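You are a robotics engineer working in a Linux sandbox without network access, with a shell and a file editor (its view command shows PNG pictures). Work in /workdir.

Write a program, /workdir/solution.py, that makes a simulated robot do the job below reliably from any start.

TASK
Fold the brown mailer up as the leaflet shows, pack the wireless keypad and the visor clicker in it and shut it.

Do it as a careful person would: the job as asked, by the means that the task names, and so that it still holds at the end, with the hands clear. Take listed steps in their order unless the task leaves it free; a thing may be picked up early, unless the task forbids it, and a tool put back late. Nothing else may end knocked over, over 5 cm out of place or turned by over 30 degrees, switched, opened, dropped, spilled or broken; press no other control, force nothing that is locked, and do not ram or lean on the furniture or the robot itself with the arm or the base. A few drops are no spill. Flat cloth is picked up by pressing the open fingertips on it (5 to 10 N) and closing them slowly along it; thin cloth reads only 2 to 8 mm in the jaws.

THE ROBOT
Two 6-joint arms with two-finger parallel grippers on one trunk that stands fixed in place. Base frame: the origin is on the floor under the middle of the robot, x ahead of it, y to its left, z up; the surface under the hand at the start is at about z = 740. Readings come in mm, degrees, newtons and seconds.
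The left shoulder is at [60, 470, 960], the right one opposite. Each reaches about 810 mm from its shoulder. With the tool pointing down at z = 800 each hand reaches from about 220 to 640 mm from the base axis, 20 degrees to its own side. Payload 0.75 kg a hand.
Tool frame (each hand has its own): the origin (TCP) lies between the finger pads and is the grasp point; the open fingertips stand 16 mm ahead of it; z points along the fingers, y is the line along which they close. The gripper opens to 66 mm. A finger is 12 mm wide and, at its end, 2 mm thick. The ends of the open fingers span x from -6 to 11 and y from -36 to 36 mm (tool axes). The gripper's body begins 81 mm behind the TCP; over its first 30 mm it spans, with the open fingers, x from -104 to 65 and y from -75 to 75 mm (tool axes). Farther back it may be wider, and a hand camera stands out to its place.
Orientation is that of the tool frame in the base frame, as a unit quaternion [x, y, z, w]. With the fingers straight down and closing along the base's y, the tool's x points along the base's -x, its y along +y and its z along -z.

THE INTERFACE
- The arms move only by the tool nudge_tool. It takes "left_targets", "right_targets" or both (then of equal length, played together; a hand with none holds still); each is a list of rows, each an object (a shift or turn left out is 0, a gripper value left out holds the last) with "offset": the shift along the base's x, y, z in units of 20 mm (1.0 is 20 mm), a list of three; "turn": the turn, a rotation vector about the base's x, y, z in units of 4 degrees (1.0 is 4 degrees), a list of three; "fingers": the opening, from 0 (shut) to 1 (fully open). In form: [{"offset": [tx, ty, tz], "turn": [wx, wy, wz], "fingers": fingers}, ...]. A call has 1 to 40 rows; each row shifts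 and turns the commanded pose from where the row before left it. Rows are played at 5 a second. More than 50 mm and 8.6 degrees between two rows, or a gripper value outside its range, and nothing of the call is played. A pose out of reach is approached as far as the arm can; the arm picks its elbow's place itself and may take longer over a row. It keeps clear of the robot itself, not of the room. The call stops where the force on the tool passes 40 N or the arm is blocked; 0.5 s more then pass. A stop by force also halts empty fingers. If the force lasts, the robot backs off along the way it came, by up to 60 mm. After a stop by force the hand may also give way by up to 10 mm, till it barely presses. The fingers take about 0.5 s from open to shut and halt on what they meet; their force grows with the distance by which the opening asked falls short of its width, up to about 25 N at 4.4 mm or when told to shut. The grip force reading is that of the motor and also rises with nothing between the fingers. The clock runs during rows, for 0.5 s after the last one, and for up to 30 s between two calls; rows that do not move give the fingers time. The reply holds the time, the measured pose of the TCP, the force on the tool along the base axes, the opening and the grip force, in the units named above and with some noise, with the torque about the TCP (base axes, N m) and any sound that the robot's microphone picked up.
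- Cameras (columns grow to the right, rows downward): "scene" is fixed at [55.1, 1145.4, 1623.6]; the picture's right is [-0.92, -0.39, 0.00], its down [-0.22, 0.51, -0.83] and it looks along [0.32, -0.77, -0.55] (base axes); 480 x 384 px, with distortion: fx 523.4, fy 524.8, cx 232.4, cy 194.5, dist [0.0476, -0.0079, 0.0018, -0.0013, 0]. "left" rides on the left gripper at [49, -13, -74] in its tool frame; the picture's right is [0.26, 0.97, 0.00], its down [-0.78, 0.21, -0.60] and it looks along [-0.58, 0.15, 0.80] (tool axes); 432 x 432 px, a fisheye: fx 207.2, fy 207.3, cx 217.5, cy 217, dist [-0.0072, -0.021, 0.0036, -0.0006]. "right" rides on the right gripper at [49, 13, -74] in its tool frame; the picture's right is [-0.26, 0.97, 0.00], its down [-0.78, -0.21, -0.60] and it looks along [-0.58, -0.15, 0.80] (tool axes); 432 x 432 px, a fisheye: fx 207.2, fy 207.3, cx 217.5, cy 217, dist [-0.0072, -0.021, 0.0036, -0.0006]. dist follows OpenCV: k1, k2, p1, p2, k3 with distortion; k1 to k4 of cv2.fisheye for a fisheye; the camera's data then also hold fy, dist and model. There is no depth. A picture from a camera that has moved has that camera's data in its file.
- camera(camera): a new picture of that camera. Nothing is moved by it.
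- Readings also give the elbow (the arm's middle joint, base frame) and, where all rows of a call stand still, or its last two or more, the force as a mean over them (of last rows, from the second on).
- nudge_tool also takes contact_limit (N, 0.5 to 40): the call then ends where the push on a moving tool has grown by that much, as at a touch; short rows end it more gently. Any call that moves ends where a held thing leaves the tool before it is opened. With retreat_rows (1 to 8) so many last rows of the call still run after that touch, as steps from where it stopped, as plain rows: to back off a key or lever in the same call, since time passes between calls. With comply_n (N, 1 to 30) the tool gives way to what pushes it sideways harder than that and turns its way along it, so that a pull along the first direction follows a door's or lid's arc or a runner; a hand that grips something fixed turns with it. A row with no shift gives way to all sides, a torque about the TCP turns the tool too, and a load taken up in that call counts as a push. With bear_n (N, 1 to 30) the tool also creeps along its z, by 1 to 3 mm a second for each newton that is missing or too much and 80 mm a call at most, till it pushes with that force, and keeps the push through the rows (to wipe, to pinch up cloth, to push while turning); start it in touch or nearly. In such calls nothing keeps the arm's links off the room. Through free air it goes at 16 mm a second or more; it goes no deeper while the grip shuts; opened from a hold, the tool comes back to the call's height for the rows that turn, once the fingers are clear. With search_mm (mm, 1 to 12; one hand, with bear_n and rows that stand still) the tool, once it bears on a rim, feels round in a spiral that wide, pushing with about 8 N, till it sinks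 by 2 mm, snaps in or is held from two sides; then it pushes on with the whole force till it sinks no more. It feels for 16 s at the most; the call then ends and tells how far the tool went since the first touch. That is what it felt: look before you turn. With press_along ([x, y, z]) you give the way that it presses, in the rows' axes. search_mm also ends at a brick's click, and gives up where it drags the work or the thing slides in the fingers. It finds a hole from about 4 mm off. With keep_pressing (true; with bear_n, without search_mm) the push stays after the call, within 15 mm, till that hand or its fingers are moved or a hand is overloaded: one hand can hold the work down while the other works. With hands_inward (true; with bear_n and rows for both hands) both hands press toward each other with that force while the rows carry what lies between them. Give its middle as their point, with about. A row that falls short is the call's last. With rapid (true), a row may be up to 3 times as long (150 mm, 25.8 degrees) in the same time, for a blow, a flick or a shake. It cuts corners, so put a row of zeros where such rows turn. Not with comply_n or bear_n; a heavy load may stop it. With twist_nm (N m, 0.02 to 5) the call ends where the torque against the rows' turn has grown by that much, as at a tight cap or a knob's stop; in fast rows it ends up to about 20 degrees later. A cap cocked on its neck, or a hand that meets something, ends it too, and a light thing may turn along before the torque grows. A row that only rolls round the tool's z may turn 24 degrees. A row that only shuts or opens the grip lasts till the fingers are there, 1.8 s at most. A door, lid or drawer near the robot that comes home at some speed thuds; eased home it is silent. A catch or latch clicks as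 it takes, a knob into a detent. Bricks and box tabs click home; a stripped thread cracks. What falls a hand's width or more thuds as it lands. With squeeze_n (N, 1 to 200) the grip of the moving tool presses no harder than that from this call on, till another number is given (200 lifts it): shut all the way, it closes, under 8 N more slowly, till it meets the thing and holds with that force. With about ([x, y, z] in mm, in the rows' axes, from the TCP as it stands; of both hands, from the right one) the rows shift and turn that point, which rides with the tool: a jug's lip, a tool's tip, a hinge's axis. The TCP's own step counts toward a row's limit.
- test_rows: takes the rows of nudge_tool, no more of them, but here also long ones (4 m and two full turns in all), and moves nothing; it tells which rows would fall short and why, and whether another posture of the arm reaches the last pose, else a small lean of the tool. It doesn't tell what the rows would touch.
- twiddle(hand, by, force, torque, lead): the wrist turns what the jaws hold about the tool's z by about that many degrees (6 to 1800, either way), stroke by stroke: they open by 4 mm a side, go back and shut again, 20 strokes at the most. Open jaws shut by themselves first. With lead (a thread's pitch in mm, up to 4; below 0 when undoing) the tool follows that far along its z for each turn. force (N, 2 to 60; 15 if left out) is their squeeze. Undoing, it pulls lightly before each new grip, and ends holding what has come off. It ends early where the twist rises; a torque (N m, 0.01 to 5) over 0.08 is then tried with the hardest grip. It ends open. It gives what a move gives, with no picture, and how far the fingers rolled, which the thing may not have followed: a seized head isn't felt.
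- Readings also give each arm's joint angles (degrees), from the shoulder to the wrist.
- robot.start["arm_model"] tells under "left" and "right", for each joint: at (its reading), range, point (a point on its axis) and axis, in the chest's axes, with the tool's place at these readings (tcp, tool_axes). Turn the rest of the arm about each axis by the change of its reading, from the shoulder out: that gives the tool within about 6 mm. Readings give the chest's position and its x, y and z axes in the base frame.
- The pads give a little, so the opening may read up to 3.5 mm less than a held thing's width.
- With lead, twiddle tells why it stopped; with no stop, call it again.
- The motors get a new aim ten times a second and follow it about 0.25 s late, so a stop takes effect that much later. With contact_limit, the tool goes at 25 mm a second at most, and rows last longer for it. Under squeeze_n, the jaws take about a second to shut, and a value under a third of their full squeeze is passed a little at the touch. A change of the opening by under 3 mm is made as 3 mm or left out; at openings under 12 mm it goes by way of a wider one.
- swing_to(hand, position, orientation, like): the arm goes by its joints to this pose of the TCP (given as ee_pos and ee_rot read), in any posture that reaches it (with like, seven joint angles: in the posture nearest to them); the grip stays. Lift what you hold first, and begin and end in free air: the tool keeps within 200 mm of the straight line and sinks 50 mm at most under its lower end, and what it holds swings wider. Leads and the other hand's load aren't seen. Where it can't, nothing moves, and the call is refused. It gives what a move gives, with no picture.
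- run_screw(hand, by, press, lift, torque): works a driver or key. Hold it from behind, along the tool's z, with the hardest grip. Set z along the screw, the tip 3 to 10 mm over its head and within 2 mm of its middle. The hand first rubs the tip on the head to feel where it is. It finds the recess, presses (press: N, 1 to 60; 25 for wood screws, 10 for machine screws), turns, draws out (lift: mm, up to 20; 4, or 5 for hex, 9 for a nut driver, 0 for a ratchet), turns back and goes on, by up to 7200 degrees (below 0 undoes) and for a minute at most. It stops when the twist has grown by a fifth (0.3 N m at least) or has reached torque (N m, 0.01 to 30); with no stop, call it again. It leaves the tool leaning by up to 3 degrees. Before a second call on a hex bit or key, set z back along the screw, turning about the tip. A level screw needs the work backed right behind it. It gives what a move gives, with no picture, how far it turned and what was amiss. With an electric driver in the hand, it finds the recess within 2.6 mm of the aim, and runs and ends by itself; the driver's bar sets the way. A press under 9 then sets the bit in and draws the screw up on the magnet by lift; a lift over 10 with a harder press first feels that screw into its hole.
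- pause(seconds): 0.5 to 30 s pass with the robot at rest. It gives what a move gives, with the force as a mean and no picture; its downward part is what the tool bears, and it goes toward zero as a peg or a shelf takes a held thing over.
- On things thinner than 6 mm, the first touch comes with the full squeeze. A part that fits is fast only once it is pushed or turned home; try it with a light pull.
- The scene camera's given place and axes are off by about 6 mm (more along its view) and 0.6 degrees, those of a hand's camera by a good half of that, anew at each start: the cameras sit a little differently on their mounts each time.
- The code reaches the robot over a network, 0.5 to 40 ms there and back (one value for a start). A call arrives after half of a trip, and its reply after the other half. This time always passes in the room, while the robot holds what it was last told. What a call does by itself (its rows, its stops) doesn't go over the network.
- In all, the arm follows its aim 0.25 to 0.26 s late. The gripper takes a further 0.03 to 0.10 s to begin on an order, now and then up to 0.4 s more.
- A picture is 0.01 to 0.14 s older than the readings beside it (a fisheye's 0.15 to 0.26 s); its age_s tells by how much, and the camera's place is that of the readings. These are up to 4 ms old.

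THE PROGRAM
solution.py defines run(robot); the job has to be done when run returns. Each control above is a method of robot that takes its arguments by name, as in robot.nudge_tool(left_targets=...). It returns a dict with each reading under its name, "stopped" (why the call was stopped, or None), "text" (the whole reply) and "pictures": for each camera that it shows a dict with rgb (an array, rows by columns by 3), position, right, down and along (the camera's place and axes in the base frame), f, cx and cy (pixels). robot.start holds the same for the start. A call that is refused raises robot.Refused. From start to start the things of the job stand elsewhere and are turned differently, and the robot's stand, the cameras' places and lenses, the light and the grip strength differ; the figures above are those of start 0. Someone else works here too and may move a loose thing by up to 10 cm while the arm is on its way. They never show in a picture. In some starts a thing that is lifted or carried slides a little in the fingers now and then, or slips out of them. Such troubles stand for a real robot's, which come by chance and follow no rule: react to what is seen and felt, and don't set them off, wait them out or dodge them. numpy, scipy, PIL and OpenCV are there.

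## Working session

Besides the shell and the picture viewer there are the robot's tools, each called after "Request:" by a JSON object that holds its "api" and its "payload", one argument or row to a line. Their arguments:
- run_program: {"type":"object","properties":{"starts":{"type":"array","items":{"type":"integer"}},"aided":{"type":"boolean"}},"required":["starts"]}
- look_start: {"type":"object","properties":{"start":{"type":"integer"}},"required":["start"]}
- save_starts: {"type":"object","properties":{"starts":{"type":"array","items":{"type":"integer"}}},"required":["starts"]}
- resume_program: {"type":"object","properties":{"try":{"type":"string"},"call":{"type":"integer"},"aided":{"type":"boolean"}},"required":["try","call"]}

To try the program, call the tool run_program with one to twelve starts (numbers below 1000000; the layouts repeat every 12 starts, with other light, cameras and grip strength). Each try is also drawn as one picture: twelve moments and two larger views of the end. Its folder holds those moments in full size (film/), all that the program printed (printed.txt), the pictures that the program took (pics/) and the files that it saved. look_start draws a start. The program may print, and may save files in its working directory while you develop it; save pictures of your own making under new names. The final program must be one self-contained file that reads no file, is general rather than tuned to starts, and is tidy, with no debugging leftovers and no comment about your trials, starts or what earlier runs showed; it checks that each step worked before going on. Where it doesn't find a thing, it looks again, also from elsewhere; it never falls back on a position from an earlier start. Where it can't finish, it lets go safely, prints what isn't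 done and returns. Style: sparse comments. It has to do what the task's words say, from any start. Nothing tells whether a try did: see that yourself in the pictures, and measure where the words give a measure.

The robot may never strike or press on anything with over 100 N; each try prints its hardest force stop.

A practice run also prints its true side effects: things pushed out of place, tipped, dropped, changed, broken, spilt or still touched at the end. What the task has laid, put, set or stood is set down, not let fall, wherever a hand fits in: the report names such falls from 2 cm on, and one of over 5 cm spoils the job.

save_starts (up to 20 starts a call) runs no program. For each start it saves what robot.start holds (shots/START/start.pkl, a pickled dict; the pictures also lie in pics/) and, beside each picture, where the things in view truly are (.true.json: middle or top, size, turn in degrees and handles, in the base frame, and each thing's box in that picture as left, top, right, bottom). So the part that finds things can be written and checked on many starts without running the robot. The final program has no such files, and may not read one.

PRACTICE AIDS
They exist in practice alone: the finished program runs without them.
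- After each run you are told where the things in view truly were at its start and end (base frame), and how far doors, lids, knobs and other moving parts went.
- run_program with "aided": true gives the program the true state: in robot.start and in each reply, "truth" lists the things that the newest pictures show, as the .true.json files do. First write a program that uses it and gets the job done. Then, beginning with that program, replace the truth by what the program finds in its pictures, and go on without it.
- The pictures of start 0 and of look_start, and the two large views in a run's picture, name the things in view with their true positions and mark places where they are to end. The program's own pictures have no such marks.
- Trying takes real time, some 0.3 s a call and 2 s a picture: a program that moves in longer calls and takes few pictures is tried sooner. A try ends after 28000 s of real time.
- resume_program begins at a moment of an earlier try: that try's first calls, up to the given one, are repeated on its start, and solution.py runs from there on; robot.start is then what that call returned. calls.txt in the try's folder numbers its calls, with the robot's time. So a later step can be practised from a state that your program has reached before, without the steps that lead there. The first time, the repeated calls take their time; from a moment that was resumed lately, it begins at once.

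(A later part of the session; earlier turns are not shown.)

```bash
cd /workdir && cat src/h_touch.py
```

```text
# ------------------------------------------------------ touching the card
# Strokes are planned in the mailer's frame as if the right hand worked and the left one held.

def finger_tip(R, opening, way):
    """The pad's end of the finger that stands farthest along a way."""
    return TIP + (0, opening / 2 * np.sign(R[:, 1] @ way), 0)


def arc_point(crease, way, angle, r):
    return np.asarray(crease, float) + r * (cos(angle) * np.asarray(way, float) + sin(angle) * UP)


def row_at(table, u):
    return [np.interp(u, np.arange(len(table)), column) for column in table.T]


class Folder(World):
    """Reaching for the card, holding it and pushing it."""

    worker, holder = "right", "left"

    def employ(self, hand):
        self.worker, self.holder = hand, OTHER[hand]

    @property
    def frame(self):
        return self.M @ np.diag([SIDE[self.worker], 1, 1, 1])

    def placed(self, T):
        return self.frame @ T @ np.diag([1, SIDE[self.worker], 1, 1])

    def planned(self, T):
        return inv(self.frame) @ T @ np.diag([1, SIDE[self.worker], 1, 1])

    def named(self, name):
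        side, _, rest = name.partition(" ")
        return OTHER[side] + " " + rest if rest and self.worker == "left" else name

    def mirrored(self, angles):
        return {self.named(name): angle for name, angle in angles.items()}

    def angle(self, name):
        return self.angles.get(self.named(name), 0.0)

    def rate(self, hand, steps, opening=0.0, touch=(), room=None):
        """The least clearance along steps of (pose, crease angles); the fingers may meet the touched panels."""
        arm, room, worst, last = self.hands[hand], room or self.room(hand), FAR, None
        touch = [self.named(name) for name in touch]
        path = [arm.solve(self.placed(T), 3) for T, _ in steps]
        for q, (_, angles) in zip(path, steps):
            if q is None or last is not None and np.abs(q - last).max() > 170:
                return -np.inf
            parts, frames, last = arm_parts(arm, q, opening), self.frames(**self.mirrored(angles)), q
            worst = min(worst, room(parts), gap_to(parts[:2], card_points(frames, touch)) + 3,
                        gap_to(parts[2:7], card_points(frames)) - 3, q[4], 1.5 * (163 - q[2]), 3 * (q[2] - 17))
        return worst

    def choose(self, hand, options, plan, opening=0.0, touch=(), enough=3.0):
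        """The first option whose plan leaves enough room, or else the roomiest."""
        room, best, most = self.room(hand), None, -7.0
        for option in options:
            gap = self.rate(hand, plan(*option), opening, touch, room)
            if gap > most:
                best, most = option, gap
            if gap >= enough:
                break
        if best is None:
            raise Trouble(f"the {hand} hand has no room")
        if best != options[0] or most < enough: print('  choose', hand, best, round(most, 1))  # DEV
        return best

    def reach(self, hand, T, back, opening=0.0):
        """Brings a hand exactly to a pose, from a little way back."""
        H = self.hands
        if H[hand].opening != opening:
            if H.grip(hand, opening) > opening + 1.7 and not opening:
                raise Trouble(f"the {hand} hand has caught something")
        self.travel(hand, H.joint_path(hand, [self.placed(shifted(T, back))])[0])
        H.move(hand, self.placed(T), 8)
        H.settle(hand)

    def go(self, hand, poses, step=8.0, forces=None, openings=None, brace=0.0):
        """Moves through poses, with a force exerted and an opening at each. The other hand may brace against it."""
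        H, path, extras = self.hands, [], [np.r_[self.hands[hand].push, self.hands[hand].opening]]
        for i, T in enumerate(poses):
            line = H.line(hand, self.placed(T), step, path[-1] if path else None)
            path += line
            extra = np.r_[self.frame[:3, :3] @ (np.zeros(3) if forces is None else forces[i]),
                          H[hand].opening if openings is None else openings[i]]
            extras += list(np.linspace(extras[-1], extra, len(line) + 1)[1:])
        extras = np.array(extras[1:])
        paths, pushes, mate = {hand: H.joint_path(hand, path)}, {hand: extras[:, :3]}, H[OTHER[hand]]
        if brace:
            paths[mate.hand], pushes[mate.hand] = [mate.goal] * len(path), mate.push * UP - brace * extras[:, :3] * (1, 1, 0)
        H.run(paths, 1, pushes, openings={hand: extras[:, 3]})

    def trace(self, hand, poses, openings=None, most=16.0):
        """Moves through poses one by one, pushing as hard as it takes to keep up with them."""
        arm = self.hands[hand]
        force = self.frame[:3, :3].T @ arm.push
        for i, T in enumerate(poses):
            for _ in range(3):
                arm.goal, arm.way = arm.q, np.zeros(6)
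                self.go(hand, [T], 20, [force], openings and [openings[i]])
                miss = at(arm.target, TIP) - at(arm.T, TIP)
                force = force + 0.6 * self.frame[:3, :3].T @ arm.stiffness() @ miss
                force *= min(1, most / (norm(force) + 1e-9))
                if norm(miss) < 3.5:
                    break
            if _ == 2: print('   trace', i, self.frame[:3, :3].T @ miss, force)  # DEV

    def bear(self, hand, T, newtons, back=(0, 0, 30)):
        """Sets the shut fingers on something and presses down."""
        self.reach(hand, shifted(T, 5 * UP), back)
        if not self.hands.touch(hand):
            raise Trouble(f"the {hand} hand does not feel what it is to press")
        self.hands.press(hand, newtons, True)

    def hold(self, x, y, tilt, toward, roll, newtons=19, shifts=((0, 0),), later=()):
        """Holds the mailer down by its floor, clear of where its flaps are now and will be later."""
        def plan(shift, *stance):
            return [(tip_against(np.array([x + shift[0], y + shift[1], CARD]), -UP, lean(*stance)), angles) for angles in ({}, *later)]

        options = stances(shifts, (tilt, tilt + 5, tilt - 5), (toward, toward - 10, toward + 10), (roll, roll - 15, roll + 15))
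        self.bear(self.holder, plan(*self.choose(self.holder, options, plan, 0.0, ["floor"]))[0][0], newtons)

    def let_go(self, hand):
        self.hands.press(hand, 0)
        self.hands.move(hand, shifted(self.hands[hand].target, 25 * UP), 8)

    def park(self, *hands):
        for hand in sorted(hands, key=lambda h: self.hands[h].push.any()):
            if self.hands[hand].push.any():
                self.let_go(hand)
            self.look_from(hand, self.lookout(hand))

    def look_from(self, hand, q):
        arm = self.hands[hand]
        if np.abs(arm.goal - q).max() > 4 or arm.lost:
            self.travel(hand, q, still=1)
        if arm.opening < 66 and not arm.load:
            self.hands.grip(hand, 66.0)

    def fingertip(self, hand, way):
        T = self.planned(self.hands[hand].T)
        return at(T, finger_tip(T[:3, :3], self.hands[hand].opening, way))

    def hook(self, crease, way, length, top, stance, preload):
        """Lifts a flap off the table by the friction of a pad on its edge, briskly as it creeps, and lets it go again."""
        H, hand, way = self.hands, self.worker, np.asarray(way, float)
        self.reach(hand, hook_pose(crease, way, stance, 0, length + 4, 7), 35 * UP, 66.0)
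        down = 6 * UP * H.touch(hand, most=14)
        z = max(self.fingertip(hand, way)[2], -4)
        toward = (self.fingertip(self.holder, way) - self.fingertip(hand, way)) * (1, 1, 0)
        skew = toward / abs(toward @ way) + way  # a push straight at the holding hand does not turn the mailer
        self.go(hand, [hook_pose(crease, way, stance, 0, r, z) for r in (length + 1, length - 2)], 2,
                [-down - 3 * way, -down + 15 * (skew - way)], brace=0.4)
        r = np.clip((self.fingertip(hand, way) - crease) @ way, length - 6, length + 2)
        angles = np.r_[np.degrees(np.array([0, 1.5, 3]) / length), np.linspace(350 / length, top, 8)]
        loads = [np.interp(a, (0, 8, 25, 60), (14, preload, preload, 0.45 * preload)) for a in angles]
        self.go(hand, [hook_pose(crease, way, stance, a, r, z) for a in angles], 16,
                [arc_point(0, way, a, -f) + f * cos(a) * skew + arc_point(0, way, a + 90, a / 18) for a, f in zip(angles, loads)], brace=0.5)
        p = self.fingertip(hand, way) - crease; print(f'  hook z {z:.1f} in {r - length:.1f} up {np.hypot(p @ way, p[2] - z) - length:.1f}', down[2])  # DEV
        T = hook_pose(crease, way, stance, 30, length + 26, z, 10)
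        self.go(hand, [hook_pose(crease, way, stance, top, length + 7, z), T, shifted(T, 45 * UP)], brace=1.0)


FINGERS = surface([(Solid(*FINGER.slices, step=2.0), T) for _, T in hand_parts(np.eye(4), 0)[:2]])


def behind(angles, name, xy, R):
    """The pose in which the shut fingers, their tip at a place of the blank, meet a panel's outer face."""
    F = unfold(np.eye(4), angles)[name]
    T = tip_at(at(F, (*xy, 0)), R)
    P = at(inv(F) @ T, FINGERS)
    return shifted(T, -F[:3, 2] * P[depth_in(PANELS[name][3], P[:, :2]) > 0, 2].max(initial=0))


def behind_edge(angle, length, pitch, depth):
    """The angle and radius of a fingertip whose face, at a pitch, bears on a flap's edge."""
    slant = min(angle + pitch, 90)
    r, lag = length - 3 - depth * sin(slant), depth * cos(slant) + CARD / 2
    return angle - heading((r, lag)), np.hypot(r, lag)


def shove_pose(crease, way, stance, angle, length, pitch=14.0, depth=14.0, opening=66.0):
    """The open hand with its outer finger behind a flap's edge."""
    return hook_pose(crease, way, stance, *behind_edge(angle, length, pitch, depth), CARD / 2, pitch, opening)


def hook_pose(crease, way, stance, angle, r, z=0.0, pitch=None, opening=66.0):
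    """The open hand with its outer fingertip on an arc round a crease. A stance is a lean along the crease and a roll."""
    sideways, roll = stance
    pitch = 9 + 0.35 * min(angle, 32) if pitch is None else pitch
    R = turn(np.cross(UP, way) * pitch) @ turn(np.multiply(way, sideways)) @ lean(0, heading(np.negative(way)), roll)
    return tip_at(arc_point(crease, way, angle, r) + z * UP, R, finger_tip(R, opening, way))


# The back wall's angle: the fork's slope against it, its slant toward the lid and how far its roll trails.
FORK = np.array([(0, 30, 0, 0), (10, 30, 0, 9), (20, 27, 0, 6), (40, 20, 8, 5), (60, 10, 14, 5), (70, 3, 18, 2),
                 (85, -6, 21, 0), (105, -8, 22, 3), (112, -8, 23, 7), (132, -13, 28, 33)], float)


def fork_pose(angle, opening=66.0, x=74.0, r=45.0):
    """The right hand, coming from the side, with one finger under the back wall."""
    slope, slant, trail = [np.interp(angle, FORK[:, 0], column) for column in FORK.T[1:]]
    along, face, across = [arc_point(0, (0, 1, 0), angle + a, 1) for a in (0, 90, 90 - trail)]
    R = aim(-cos(slope) * (sin(slant) * along + (cos(slant), 0, 0)) - sin(slope) * face, across)
    return tip_at(r * along - CARD / 2 * face + (x, HALF_Y, CARD / 2), R, finger_tip(R, opening, -face))


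SIDE_CREASES = ("right outer", "right top", "right inner")

# The side wall's three creases, the tool's tilt, and the room left behind the outer wall.
RAISE = np.array([(0, 2, 10, 30), (15, 6, 25, 30), (45, 6, 25, 33), (70, 6, 25, 36), (90, 6, 25, 40)], float)
CURL = np.array([(50, 2, 18, 48), (90, 4, 22, 45), (91, 14, 32, 42), (90, 45, 35, 38), (75, 70, 35, 34)], float)
ROLL = np.array([(50, 42, 18, 14, 40), (68, 55, 30, 14, 22), (88, 75, 32, 12, 1), (90, 86, 36, 6, -3),
                 (90, 88, 48, 0, -3), (90, 90, 56, -5, 1)], float)


def side_angles(row):
    return dict(zip(SIDE_CREASES, row))


def edge_height(row):
    return np.dot((60.8, 7, 58.7), sin(np.cumsum(row[:3])))


def inner_face(row):
    return arc_point(0, (1, 0, 0), sum(row[:3]) + 90, 1)


def curl_pose(rise, top, inner, tilt, r=None, slant=0.0, roll=90.0, y=0.0):
    """The shut hand with its leading finger on the inner wall: on its face at a radius, or else behind its edge."""
    F, R = unfold(np.eye(4), side_angles((rise, top, inner)))["right inner"], rot(1, tilt) @ rot(0, slant) @ lean(0, 180, roll)
    out = R[:, 1] * np.sign(R[0, 1])
    if r:
        lead = at(F, (156.3 + r, y, 0))
    else:
        lead = arc_point(at(F, (156.3, y, CARD / 2)), (1, 0, 0), *behind_edge(rise + top + inner, 58.7, tilt - 21, 13))
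    lead += out * 2 * (out @ F[:3, 2] < 0)
    lead[2] = max(lead[2], 5)
    return tip_at(lead, R)


def roll_pose(rise, top, inner, tilt, slack, r=48.0, slant=12.0, y=-8.0):
    """The pose and opening with one finger on the inner wall and the other behind the outer one."""
    T, F = curl_pose(rise, top, inner, tilt, r, slant, -90, y), unfold(np.eye(4), side_angles([rise]))["right outer"]
    out = T[:3, 1] * np.sign(T[0, 1])
    opening = np.clip((F[:3, 3] - at(T, TIP)) @ F[:3, 2] / min(out @ F[:3, 2], -0.01) + slack, 0, 64)
    return shifted(T, out * opening / 2), opening


def ear_press_pose(back, R, r=40.0):
    """The shut fingers lying across the sloping edge of the far back ear."""
    edge = at(unfold(np.eye(4), {"back": back, "left back ear": 88})["left back ear"], (-85 - r, 132 - 0.625 * r, CARD / 2))
    return tip_at(edge + 5.5 * UP, R, TIP - (0, 0, 12))
```

```bash
cd /workdir && cat src/d_arms.py src/g_world.py
```

```text
# ---------------------------------------------------------------- the arms

STIFFNESS = np.array([2.8, 3.9, 5, 3, 3, 3])  # N m per degree
LAG = np.array([[-0.22, -0.1, -0.55, -0.05, -0.35, -0.25], [0.06, 0.8, 0.0, 0.2, 0.2, 0.15]])  # degrees, each way
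SAG = np.array([[0, 0.29, 0, 0.8, 0, 0], [0, 0.13, 0, 0.42, 0, 0]])  # degrees per N m of weight, each way


class Arm:
    """One arm: its calibration, the pose that it is told and the lag of its joints."""

    SPREAD = np.array([3, 3, 3, 4, 4, 4, 8, 8, 6, 3.5, 3.5, 8, 0.35, 0.35, 0.35])

    def __init__(self, hand, reply):
        self.hand = hand
        self.error = np.zeros(15)  # joint zeros, shift of the foot, camera mount
        self.lag = LAG.copy()
        self.way = np.zeros(6)
        self.push = np.zeros(3)  # the force that the fingertips are to exert
        self.opening = 66.0
        self.load = []  # what it carries: solids with their poses in the tool's frame
        self.holding = False  # whether it is keeping the mailer down
        self.lost = False  # whether a stop has left the commanded pose in doubt
        self.update(reply)
        self.told = self.read
        self.goal = self.q

    def update(self, reply):
        h = self.hand
        self.read = pose(reply[h + "_ee_pos"], Rotation.from_quat(reply[h + "_ee_rot"]).as_matrix())
        self.angles = np.delete(np.array(reply[h + "_joint angles"], float), 2)
        self.width = reply[h + "_grip_width"]
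        self.force = np.array(reply.get(h + "_mean force", reply[h + "_ft_force"]), float)

    def corrected(self, read, angles, error):
        nominal, true = forward(self.hand, angles), forward(self.hand, angles + error[:6])
        return pose(read[:3, 3] + (true - nominal)[:3, 3] + error[6:9], true[:3, :3] @ nominal[:3, :3].T @ read[:3, :3])

    @property
    def T(self):
        return self.corrected(self.read, self.angles, self.error)

    @property
    def q(self):
        found = self.postures(self.T)
        return min(found, key=lambda q: np.abs(q - self.angles).sum()) if found else self.angles

    @property
    def target(self):
        return self.pose_at(self.goal)

    def pose_at(self, q):
        return shifted(forward(self.hand, q + self.error[:6]), self.error[6:9])

    def postures(self, T):
        return [q - self.error[:6] for q in postures(self.hand, shifted(T, -self.error[6:9]))]

    def solve(self, T, margin=2.0):
        """The joint readings for a true pose, with the wrist bent down and clear of its singularity."""
        for q in self.postures(T)[:1]:
            if q[4] > 8 + margin and np.all(q > Q_LOW + margin) and np.all(q < Q_HIGH - margin):
                return q
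        return None

    def stiffness(self):
        """Newtons per millimetre at the fingertips."""
        T, points, axes = chain(self.hand, self.goal)
        levers = np.cross(axes, at(T, TIP) - points)
        return inv(np.radians(levers.T / STIFFNESS) @ levers / 1000 + 0.3 * np.eye(3))

    def lead(self, q, way):
        T, points, axes = chain(self.hand, q)
        masses = ((0.9, 1, points[1:3].mean(0)), (0.8, 2, points[3]), (0.2, 3, points[4]), (0.8, 5, at(T, (0, 0, -110))))
        weight = sum(9.81e-3 * kg * np.cross(points - p, axes)[:, 2] * (np.arange(6) <= last) for kg, last, p in masses)
        lag = self.lag + SAG * weight
        load = np.cross(axes, at(T, TIP) - points) @ self.push / 1000 / STIFFNESS
        told = q + load + np.where(way == 0, lag.mean(0), np.where(way < 0, lag[0], lag[1]))
        return forward(self.hand, np.clip(told, Q_LOW + 0.5, Q_HIGH - 0.5))


def rows_between(A, B):
    return int(max(norm(B[:3, 3] - A[:3, 3]) / 48, norm(turn_of(B @ inv(A))) / 8.3)) + 1


class Hands:
    """Moves both arms in true coordinates."""

    def __init__(self, robot):
        self.robot, self.reply, self.clicks = robot, robot.start, 0
        self.arms = {h: Arm(h, robot.start) for h in HANDS}

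    def __getitem__(self, hand):
        return self.arms[hand]

    def take(self, reply):
        self.reply = reply
        self.clicks += reply["text"].count("click")
        for arm in self.arms.values():
            arm.update(reply)

    def swing(self, hand, q):
        arm = self[hand]
        T = arm.lead(q, np.zeros(6))
        try:
            self.take(self.robot.swing_to(hand=hand, position=T[:3, 3].tolist(), like=np.insert(q, 2, 0).tolist(),
                                          orientation=Rotation.from_matrix(T[:3, :3]).as_quat().tolist()))
        except self.robot.Refused:
            return False
        arm.told, arm.goal, arm.way, arm.lost = T, q, np.zeros(6), False
        return True

    def send(self, told, still=0, openings=(), **options):
        """Plays lists of commanded poses, going on where card slipping off a finger has ended a call."""
        first, count = 0, max(map(len, told.values()))
        for _ in range(8):
            rows, owners, now = {h: [] for h in told}, [], {h: self[h].told for h in told}
            for i in range(first, count):
                to = {h: path[min(i, len(path) - 1)] for h, path in told.items()}
                n = max(rows_between(now[h], to[h]) for h in told)
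                for h in told:
                    self[h].opening = float(openings[h][i]) if h in openings else self[h].opening
                    rows[h] += n * [{"offset": ((to[h] - now[h])[:3, 3] / (20 * n)).tolist(),
                                     "turn": (turn_of(to[h] @ inv(now[h])) / (4 * n)).tolist(),
                                     "fingers": self[h].opening / 66}]
                now, owners = to, owners + n * [i]
            ended = self.play({h: rows[h] + still * [{"fingers": self[h].opening / 66}] for h in told}, options)
            if ended is None:
                for h in told:
                    self[h].told = now[h]
                return self.ease()
            first = owners[min(ended, len(owners) - 1)]
        raise Trouble("the hands keep being stopped")

    def play(self, rows, options):
        """Returns the number of the row in which the rows ended early, if they did."""
        for i in range(0, max(map(len, rows.values())), 40):
            before = {h: self[h].read for h in HANDS}
            self.take(self.robot.nudge_tool(**{h + "_targets": r[i:i + 40] for h, r in rows.items()}, **options))
            if "out of reach" in self.reply["text"] or self.reply["stopped"] and "left the tool" not in self.reply["text"]:
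                self.lose_track()
            if self.reply["stopped"]:
                for h in HANDS:
                    self.take_up(h, None if h in rows else before[h])
                row = re.search(r"in row (\d+)", self.reply["text"])
                return i + (int(row[1]) - 1 if row else 39)
        return None

    def take_up(self, hand, before):
        """A stop sets both commanded poses to the measured ones; an idle hand is put back as it was."""
        arm = self[hand]
        arm.lost = True
        if before is None:
            push, arm.push = arm.push, np.zeros(3)
            arm.told, arm.push = arm.lead(arm.q, np.zeros(6)), push
        elif arm.push.any():
            step = {"offset": ((arm.told - before)[:3, 3] / 60).tolist(), "turn": (turn_of(arm.told @ inv(before)) / 12).tolist()}
            self.take(self.robot.nudge_tool(**{hand + "_targets": 3 * [step]}))

    def lose_track(self):
        for arm in self.arms.values():
            arm.goal, arm.way, arm.push, arm.holding, arm.lost = arm.q, np.zeros(6), np.zeros(3), False, True
            arm.told = arm.lead(arm.goal, arm.way)
        raise Trouble("a hand is blocked")

    def ease(self):
        """A press grows as it lasts; this keeps a holding hand's well under the force that stops the robot."""
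        for h, arm in self.arms.items():
            if arm.holding and norm(arm.force) > 31 and arm.push[2] < -9:
                arm.push = arm.push + min(norm(arm.force) - 27, 8) / 1.3 * UP
                self.send({h: [arm.lead(arm.goal, arm.way)]})

    def wait(self, seconds):
        for _ in range(int(np.ceil(seconds / 4))):
            self.take(self.robot.pause(seconds=min(seconds, 4)))
            if self.reply["stopped"]:
                self.lose_track()
            self.ease()

    def run(self, paths, still=0, pushes=(), **options):
        """Follows lists of joint readings, leading each joint by its friction. Pushes are forces along the way."""
        told = {}
        for h, path in paths.items():
            arm, told[h] = self[h], []
            last = arm.goal
            for i, q in enumerate(path):
                arm.push = pushes[h][i] if h in pushes else arm.push
                moved = np.abs(q - last) > 0.08
                arm.way = np.where(moved, np.sign(q - last), arm.way)
                last = np.where(moved, q, last)
                told[h].append(arm.lead(q, arm.way))
            arm.goal = path[-1]
        self.send(told, still, **options)

    def joint_path(self, hand, poses):
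        path = [self[hand].solve(T, 0.5) for T in poses]
        if any(q is None for q in path):
            raise Trouble(f"the {hand} arm cannot reach")
        return path

    def line(self, hand, T, step=15.0, start=None):
        A = self[hand].target if start is None else start
        n = int(max(norm((T - A)[:3, 3]) / step, norm(turn_of(T @ inv(A))) / min(6.0, step))) + 1
        return [between(A, T, (i + 1) / n) for i in range(n)]

    def follow(self, hand, poses, still=0, **options):
        self.run({hand: self.joint_path(hand, poses)}, still, **options)

    def move(self, hand, T, step=15.0, still=0, **options):
        self.follow(hand, self.line(hand, T, step), still, **options)

    def arc(self, hand, q, start=None):
        start = self[hand].goal if start is None else start
        n = int(np.max(np.abs(q - start) * (1.8, 1.8, 1.8, 1, 1, 1)) / 7) + 1
        return [start + (q - start) * (i + 1) / n for i in range(n)]

    def miss(self, hand):
        return norm(at(self[hand].T, TIP) - at(self[hand].target, TIP))

    def settle(self, hand, within=1.0, tries=5):
        """Works the friction out of a hand that is in free air."""
        arm = self[hand]
        for _ in range(tries):
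            if norm(arm.force) > 25:
                raise Trouble(f"the {hand} hand meets something")
            if self.miss(hand) < within or norm(arm.force) > 19:
                break
            miss = arm.goal - arm.q
            for j in np.flatnonzero(arm.way):
                k = int(arm.way[j] > 0)
                arm.lag[k, j] += np.clip(0.8 * miss[j], -0.7, 0.7) * (j not in (3, 5))
            arm.lag = np.clip(arm.lag, LAG - 1.2, LAG + 1.2)
            arm.way = np.where(np.abs(miss) > (0.05, 0.06, 0.07, 0.3, 0.15, 0.5), np.sign(miss), 0)
            self.send({hand: [arm.lead(arm.goal, arm.way)]}, 1)
        arm.way = np.zeros(6)
        self.send({hand: [arm.lead(arm.goal, arm.way)]})

    def touch(self, hand, way=-UP, most=16):
        """Creeps on till the fingertips are held back. Returns whether they were."""
        arm, start = self[hand], self[hand].target
        for step in range(2, most + 1, 2):
            self.follow(hand, [shifted(start, step * way)])
            if (at(arm.target, TIP) - at(arm.T, TIP)) @ way > 2.8:
                return True
        return False

    def press(self, hand, newtons, holding=False):
        """Bears down where the hand is now."""
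        arm = self[hand]
        arm.goal, arm.way, arm.push, arm.holding = arm.q, np.array([0, np.sign(newtons), 0, 0, 0, 0]), -newtons * UP, holding
        self.send({hand: [between(arm.told, arm.lead(arm.goal, arm.way), t) for t in (0.5, 1)]}, 1)

    def grip(self, hand, opening, **options):
        self[hand].opening = opening
        self.send({hand: [self[hand].told]}, 3, **options)
        return self[hand].width

    def look(self, camera):
        view = View(self.robot.camera(camera=camera)["pictures"][camera])
        view.camera = camera
        if camera in HANDS:
            arm = self[camera]
            view.read, view.angles = arm.read, arm.angles
            view.T = self.camera_pose(view, arm.error)
        return view

    def camera_pose(self, view, error):
        tool = self[view.camera].corrected(view.read, view.angles, error)
        return tool @ inv(view.read) @ view.given @ small(error[9:])


# ---------------------------------------------------- moving in free air

PLATE_X, PLATE_Z = 188.0, 850.0
PARK = np.array([25, 5, 95, 0, 75, 25.0])
LOOKOUTS = np.array([(235, -40, 225), (85, -88, 245)], float)  # the right hand's, in the mailer's frame


class World:
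    """What is known of the table top, and ways through it."""

    def __init__(self, hands):
        self.hands = hands
        self.M, self.angles = None, {}
        self.obstacles = {}
        self.contents = {}  # the packed items' poses in the mailer's frame
        self.spot = None  # where the mailer belongs, once it has been brought there

    def frames(self, **more):
        return unfold(self.M, {**self.angles, **more})

    def room(self, hand, other=None):
        """A function that gives the clearance of a posture from the furniture and the other arm."""
        arm, mate = self.hands[hand], self.hands[OTHER[hand]]
        fixed = list(self.obstacles.values()) + (arm_parts(mate, mate.goal) if other is None else other)
        fixed += [(BLOCKS[name], self.M @ place) for name, place in self.contents.items()]
        points = surface(fixed)

        def clearance(parts):
            P = surface(parts)
            plate = np.maximum(P[:, 0] - PLATE_X, P[:, 2] - PLATE_Z).min()
            return min(plate, surface(parts[2:])[:, 2].min() - TABLE, gap_to(parts, points), gap_to(fixed, P))

        return clearance

    def lookout(self, hand, k=0):
        """A posture from which a hand's camera sees the whole mailer."""
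        arm, room, card = self.hands[hand], self.room(hand), card_points(self.frames())
        for shift in ((0, 0, 0), (0, -30, 10), (35, 0, 10), (30, -40, 30), (-40, -40, 30)) * (self.spot is not None):
            eye, middle = at(self.M, np.array([LOOKOUTS[k] + shift, (70, -33, 0)]) * (SIDE[hand], 1, 1))
            q = arm.solve(pose(eye, aim(middle - eye, (0, 1, 0))), 4)
            if q is not None and min(room(arm_parts(arm, q, 66)), gap_to(arm_parts(arm, q, 66), card)) > 22:
                return q
        return PARK

    def route(self, hand, q, margin):
        """Postures that lead to one through free air, or None. Two trees of them grow till they meet."""
        arm, room, card = self.hands[hand], self.room(hand), card_points(self.frames())

        def clearance(q):
            parts = arm_parts(arm, q)
            return min(room(parts), gap_to(parts, card), surface(parts[:2])[:, 2].min() - TABLE)

        def apart(a, b):
            return np.abs((b - a) * (9, 9, 7, 3, 4, 2)).sum()

        def free(a, b):
            n = int(apart(a, b) / 14) + 1
            for t in sorted(np.arange(1, n + 1) / n, key=lambda t: (t * 8) % 1):
                p = a + t * (b - a)
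                if clearance(p) < min([margin] + [gap - 2 + 0.15 * apart(p, end) for end, gap in ends]):
                    return False
            return True

        def near(q):
            T = arm.pose_at(q)
            way = rng.uniform(0, 90) * UP - rng.uniform(0, 70) * T[:3, 2] + rng.normal(0, min(tries * 1.5, 45), 3)
            return arm.solve(shifted(T, way * rng.choice((0.4, 1))))

        start, rng = arm.goal, np.random.default_rng(0)
        ends = [(end, clearance(end)) for end in (start, q)]
        if free(start, q):
            return [q]
        forth, back = [[start]], [[q]]
        for tries in range(160):
            mine, theirs = (forth, back) if tries % 2 == 0 else (back, forth)
            branch = mine[rng.integers(len(mine))]
            via = near(branch[-1])
            if via is not None and tries > 12 and rng.random() < 0.4:
                via += rng.random() * (PARK - via) * (1, 1, 1, 1, 1, 0)
            if via is not None and free(branch[-1], via):
                mine.append(branch + [via])
                link = next((other for other in theirs[:1] + theirs[:0:-1][:5] if free(via, other[-1])), None)
                if link:
                    return (mine[-1] + link[::-1] if mine is forth else link + mine[-1][::-1])[1:]
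        return None

    def travel(self, hand, q, margin=14.0, still=0):
        arm = self.hands[hand]
        arm.lag += 0.25 * (LAG - arm.lag)
        route = self.route(hand, q, margin) or self.route(hand, q, 7.0) or self.route(hand, q, 1.0)
        if not route:
            raise Trouble(f"the {hand} hand finds no free way")
        self.hands.run({hand: [p for a, b in zip([arm.goal] + route, route) for p in self.hands.arc(hand, b, a)]}, still)
        if arm.lost:
            self.hands.swing(hand, q)
```

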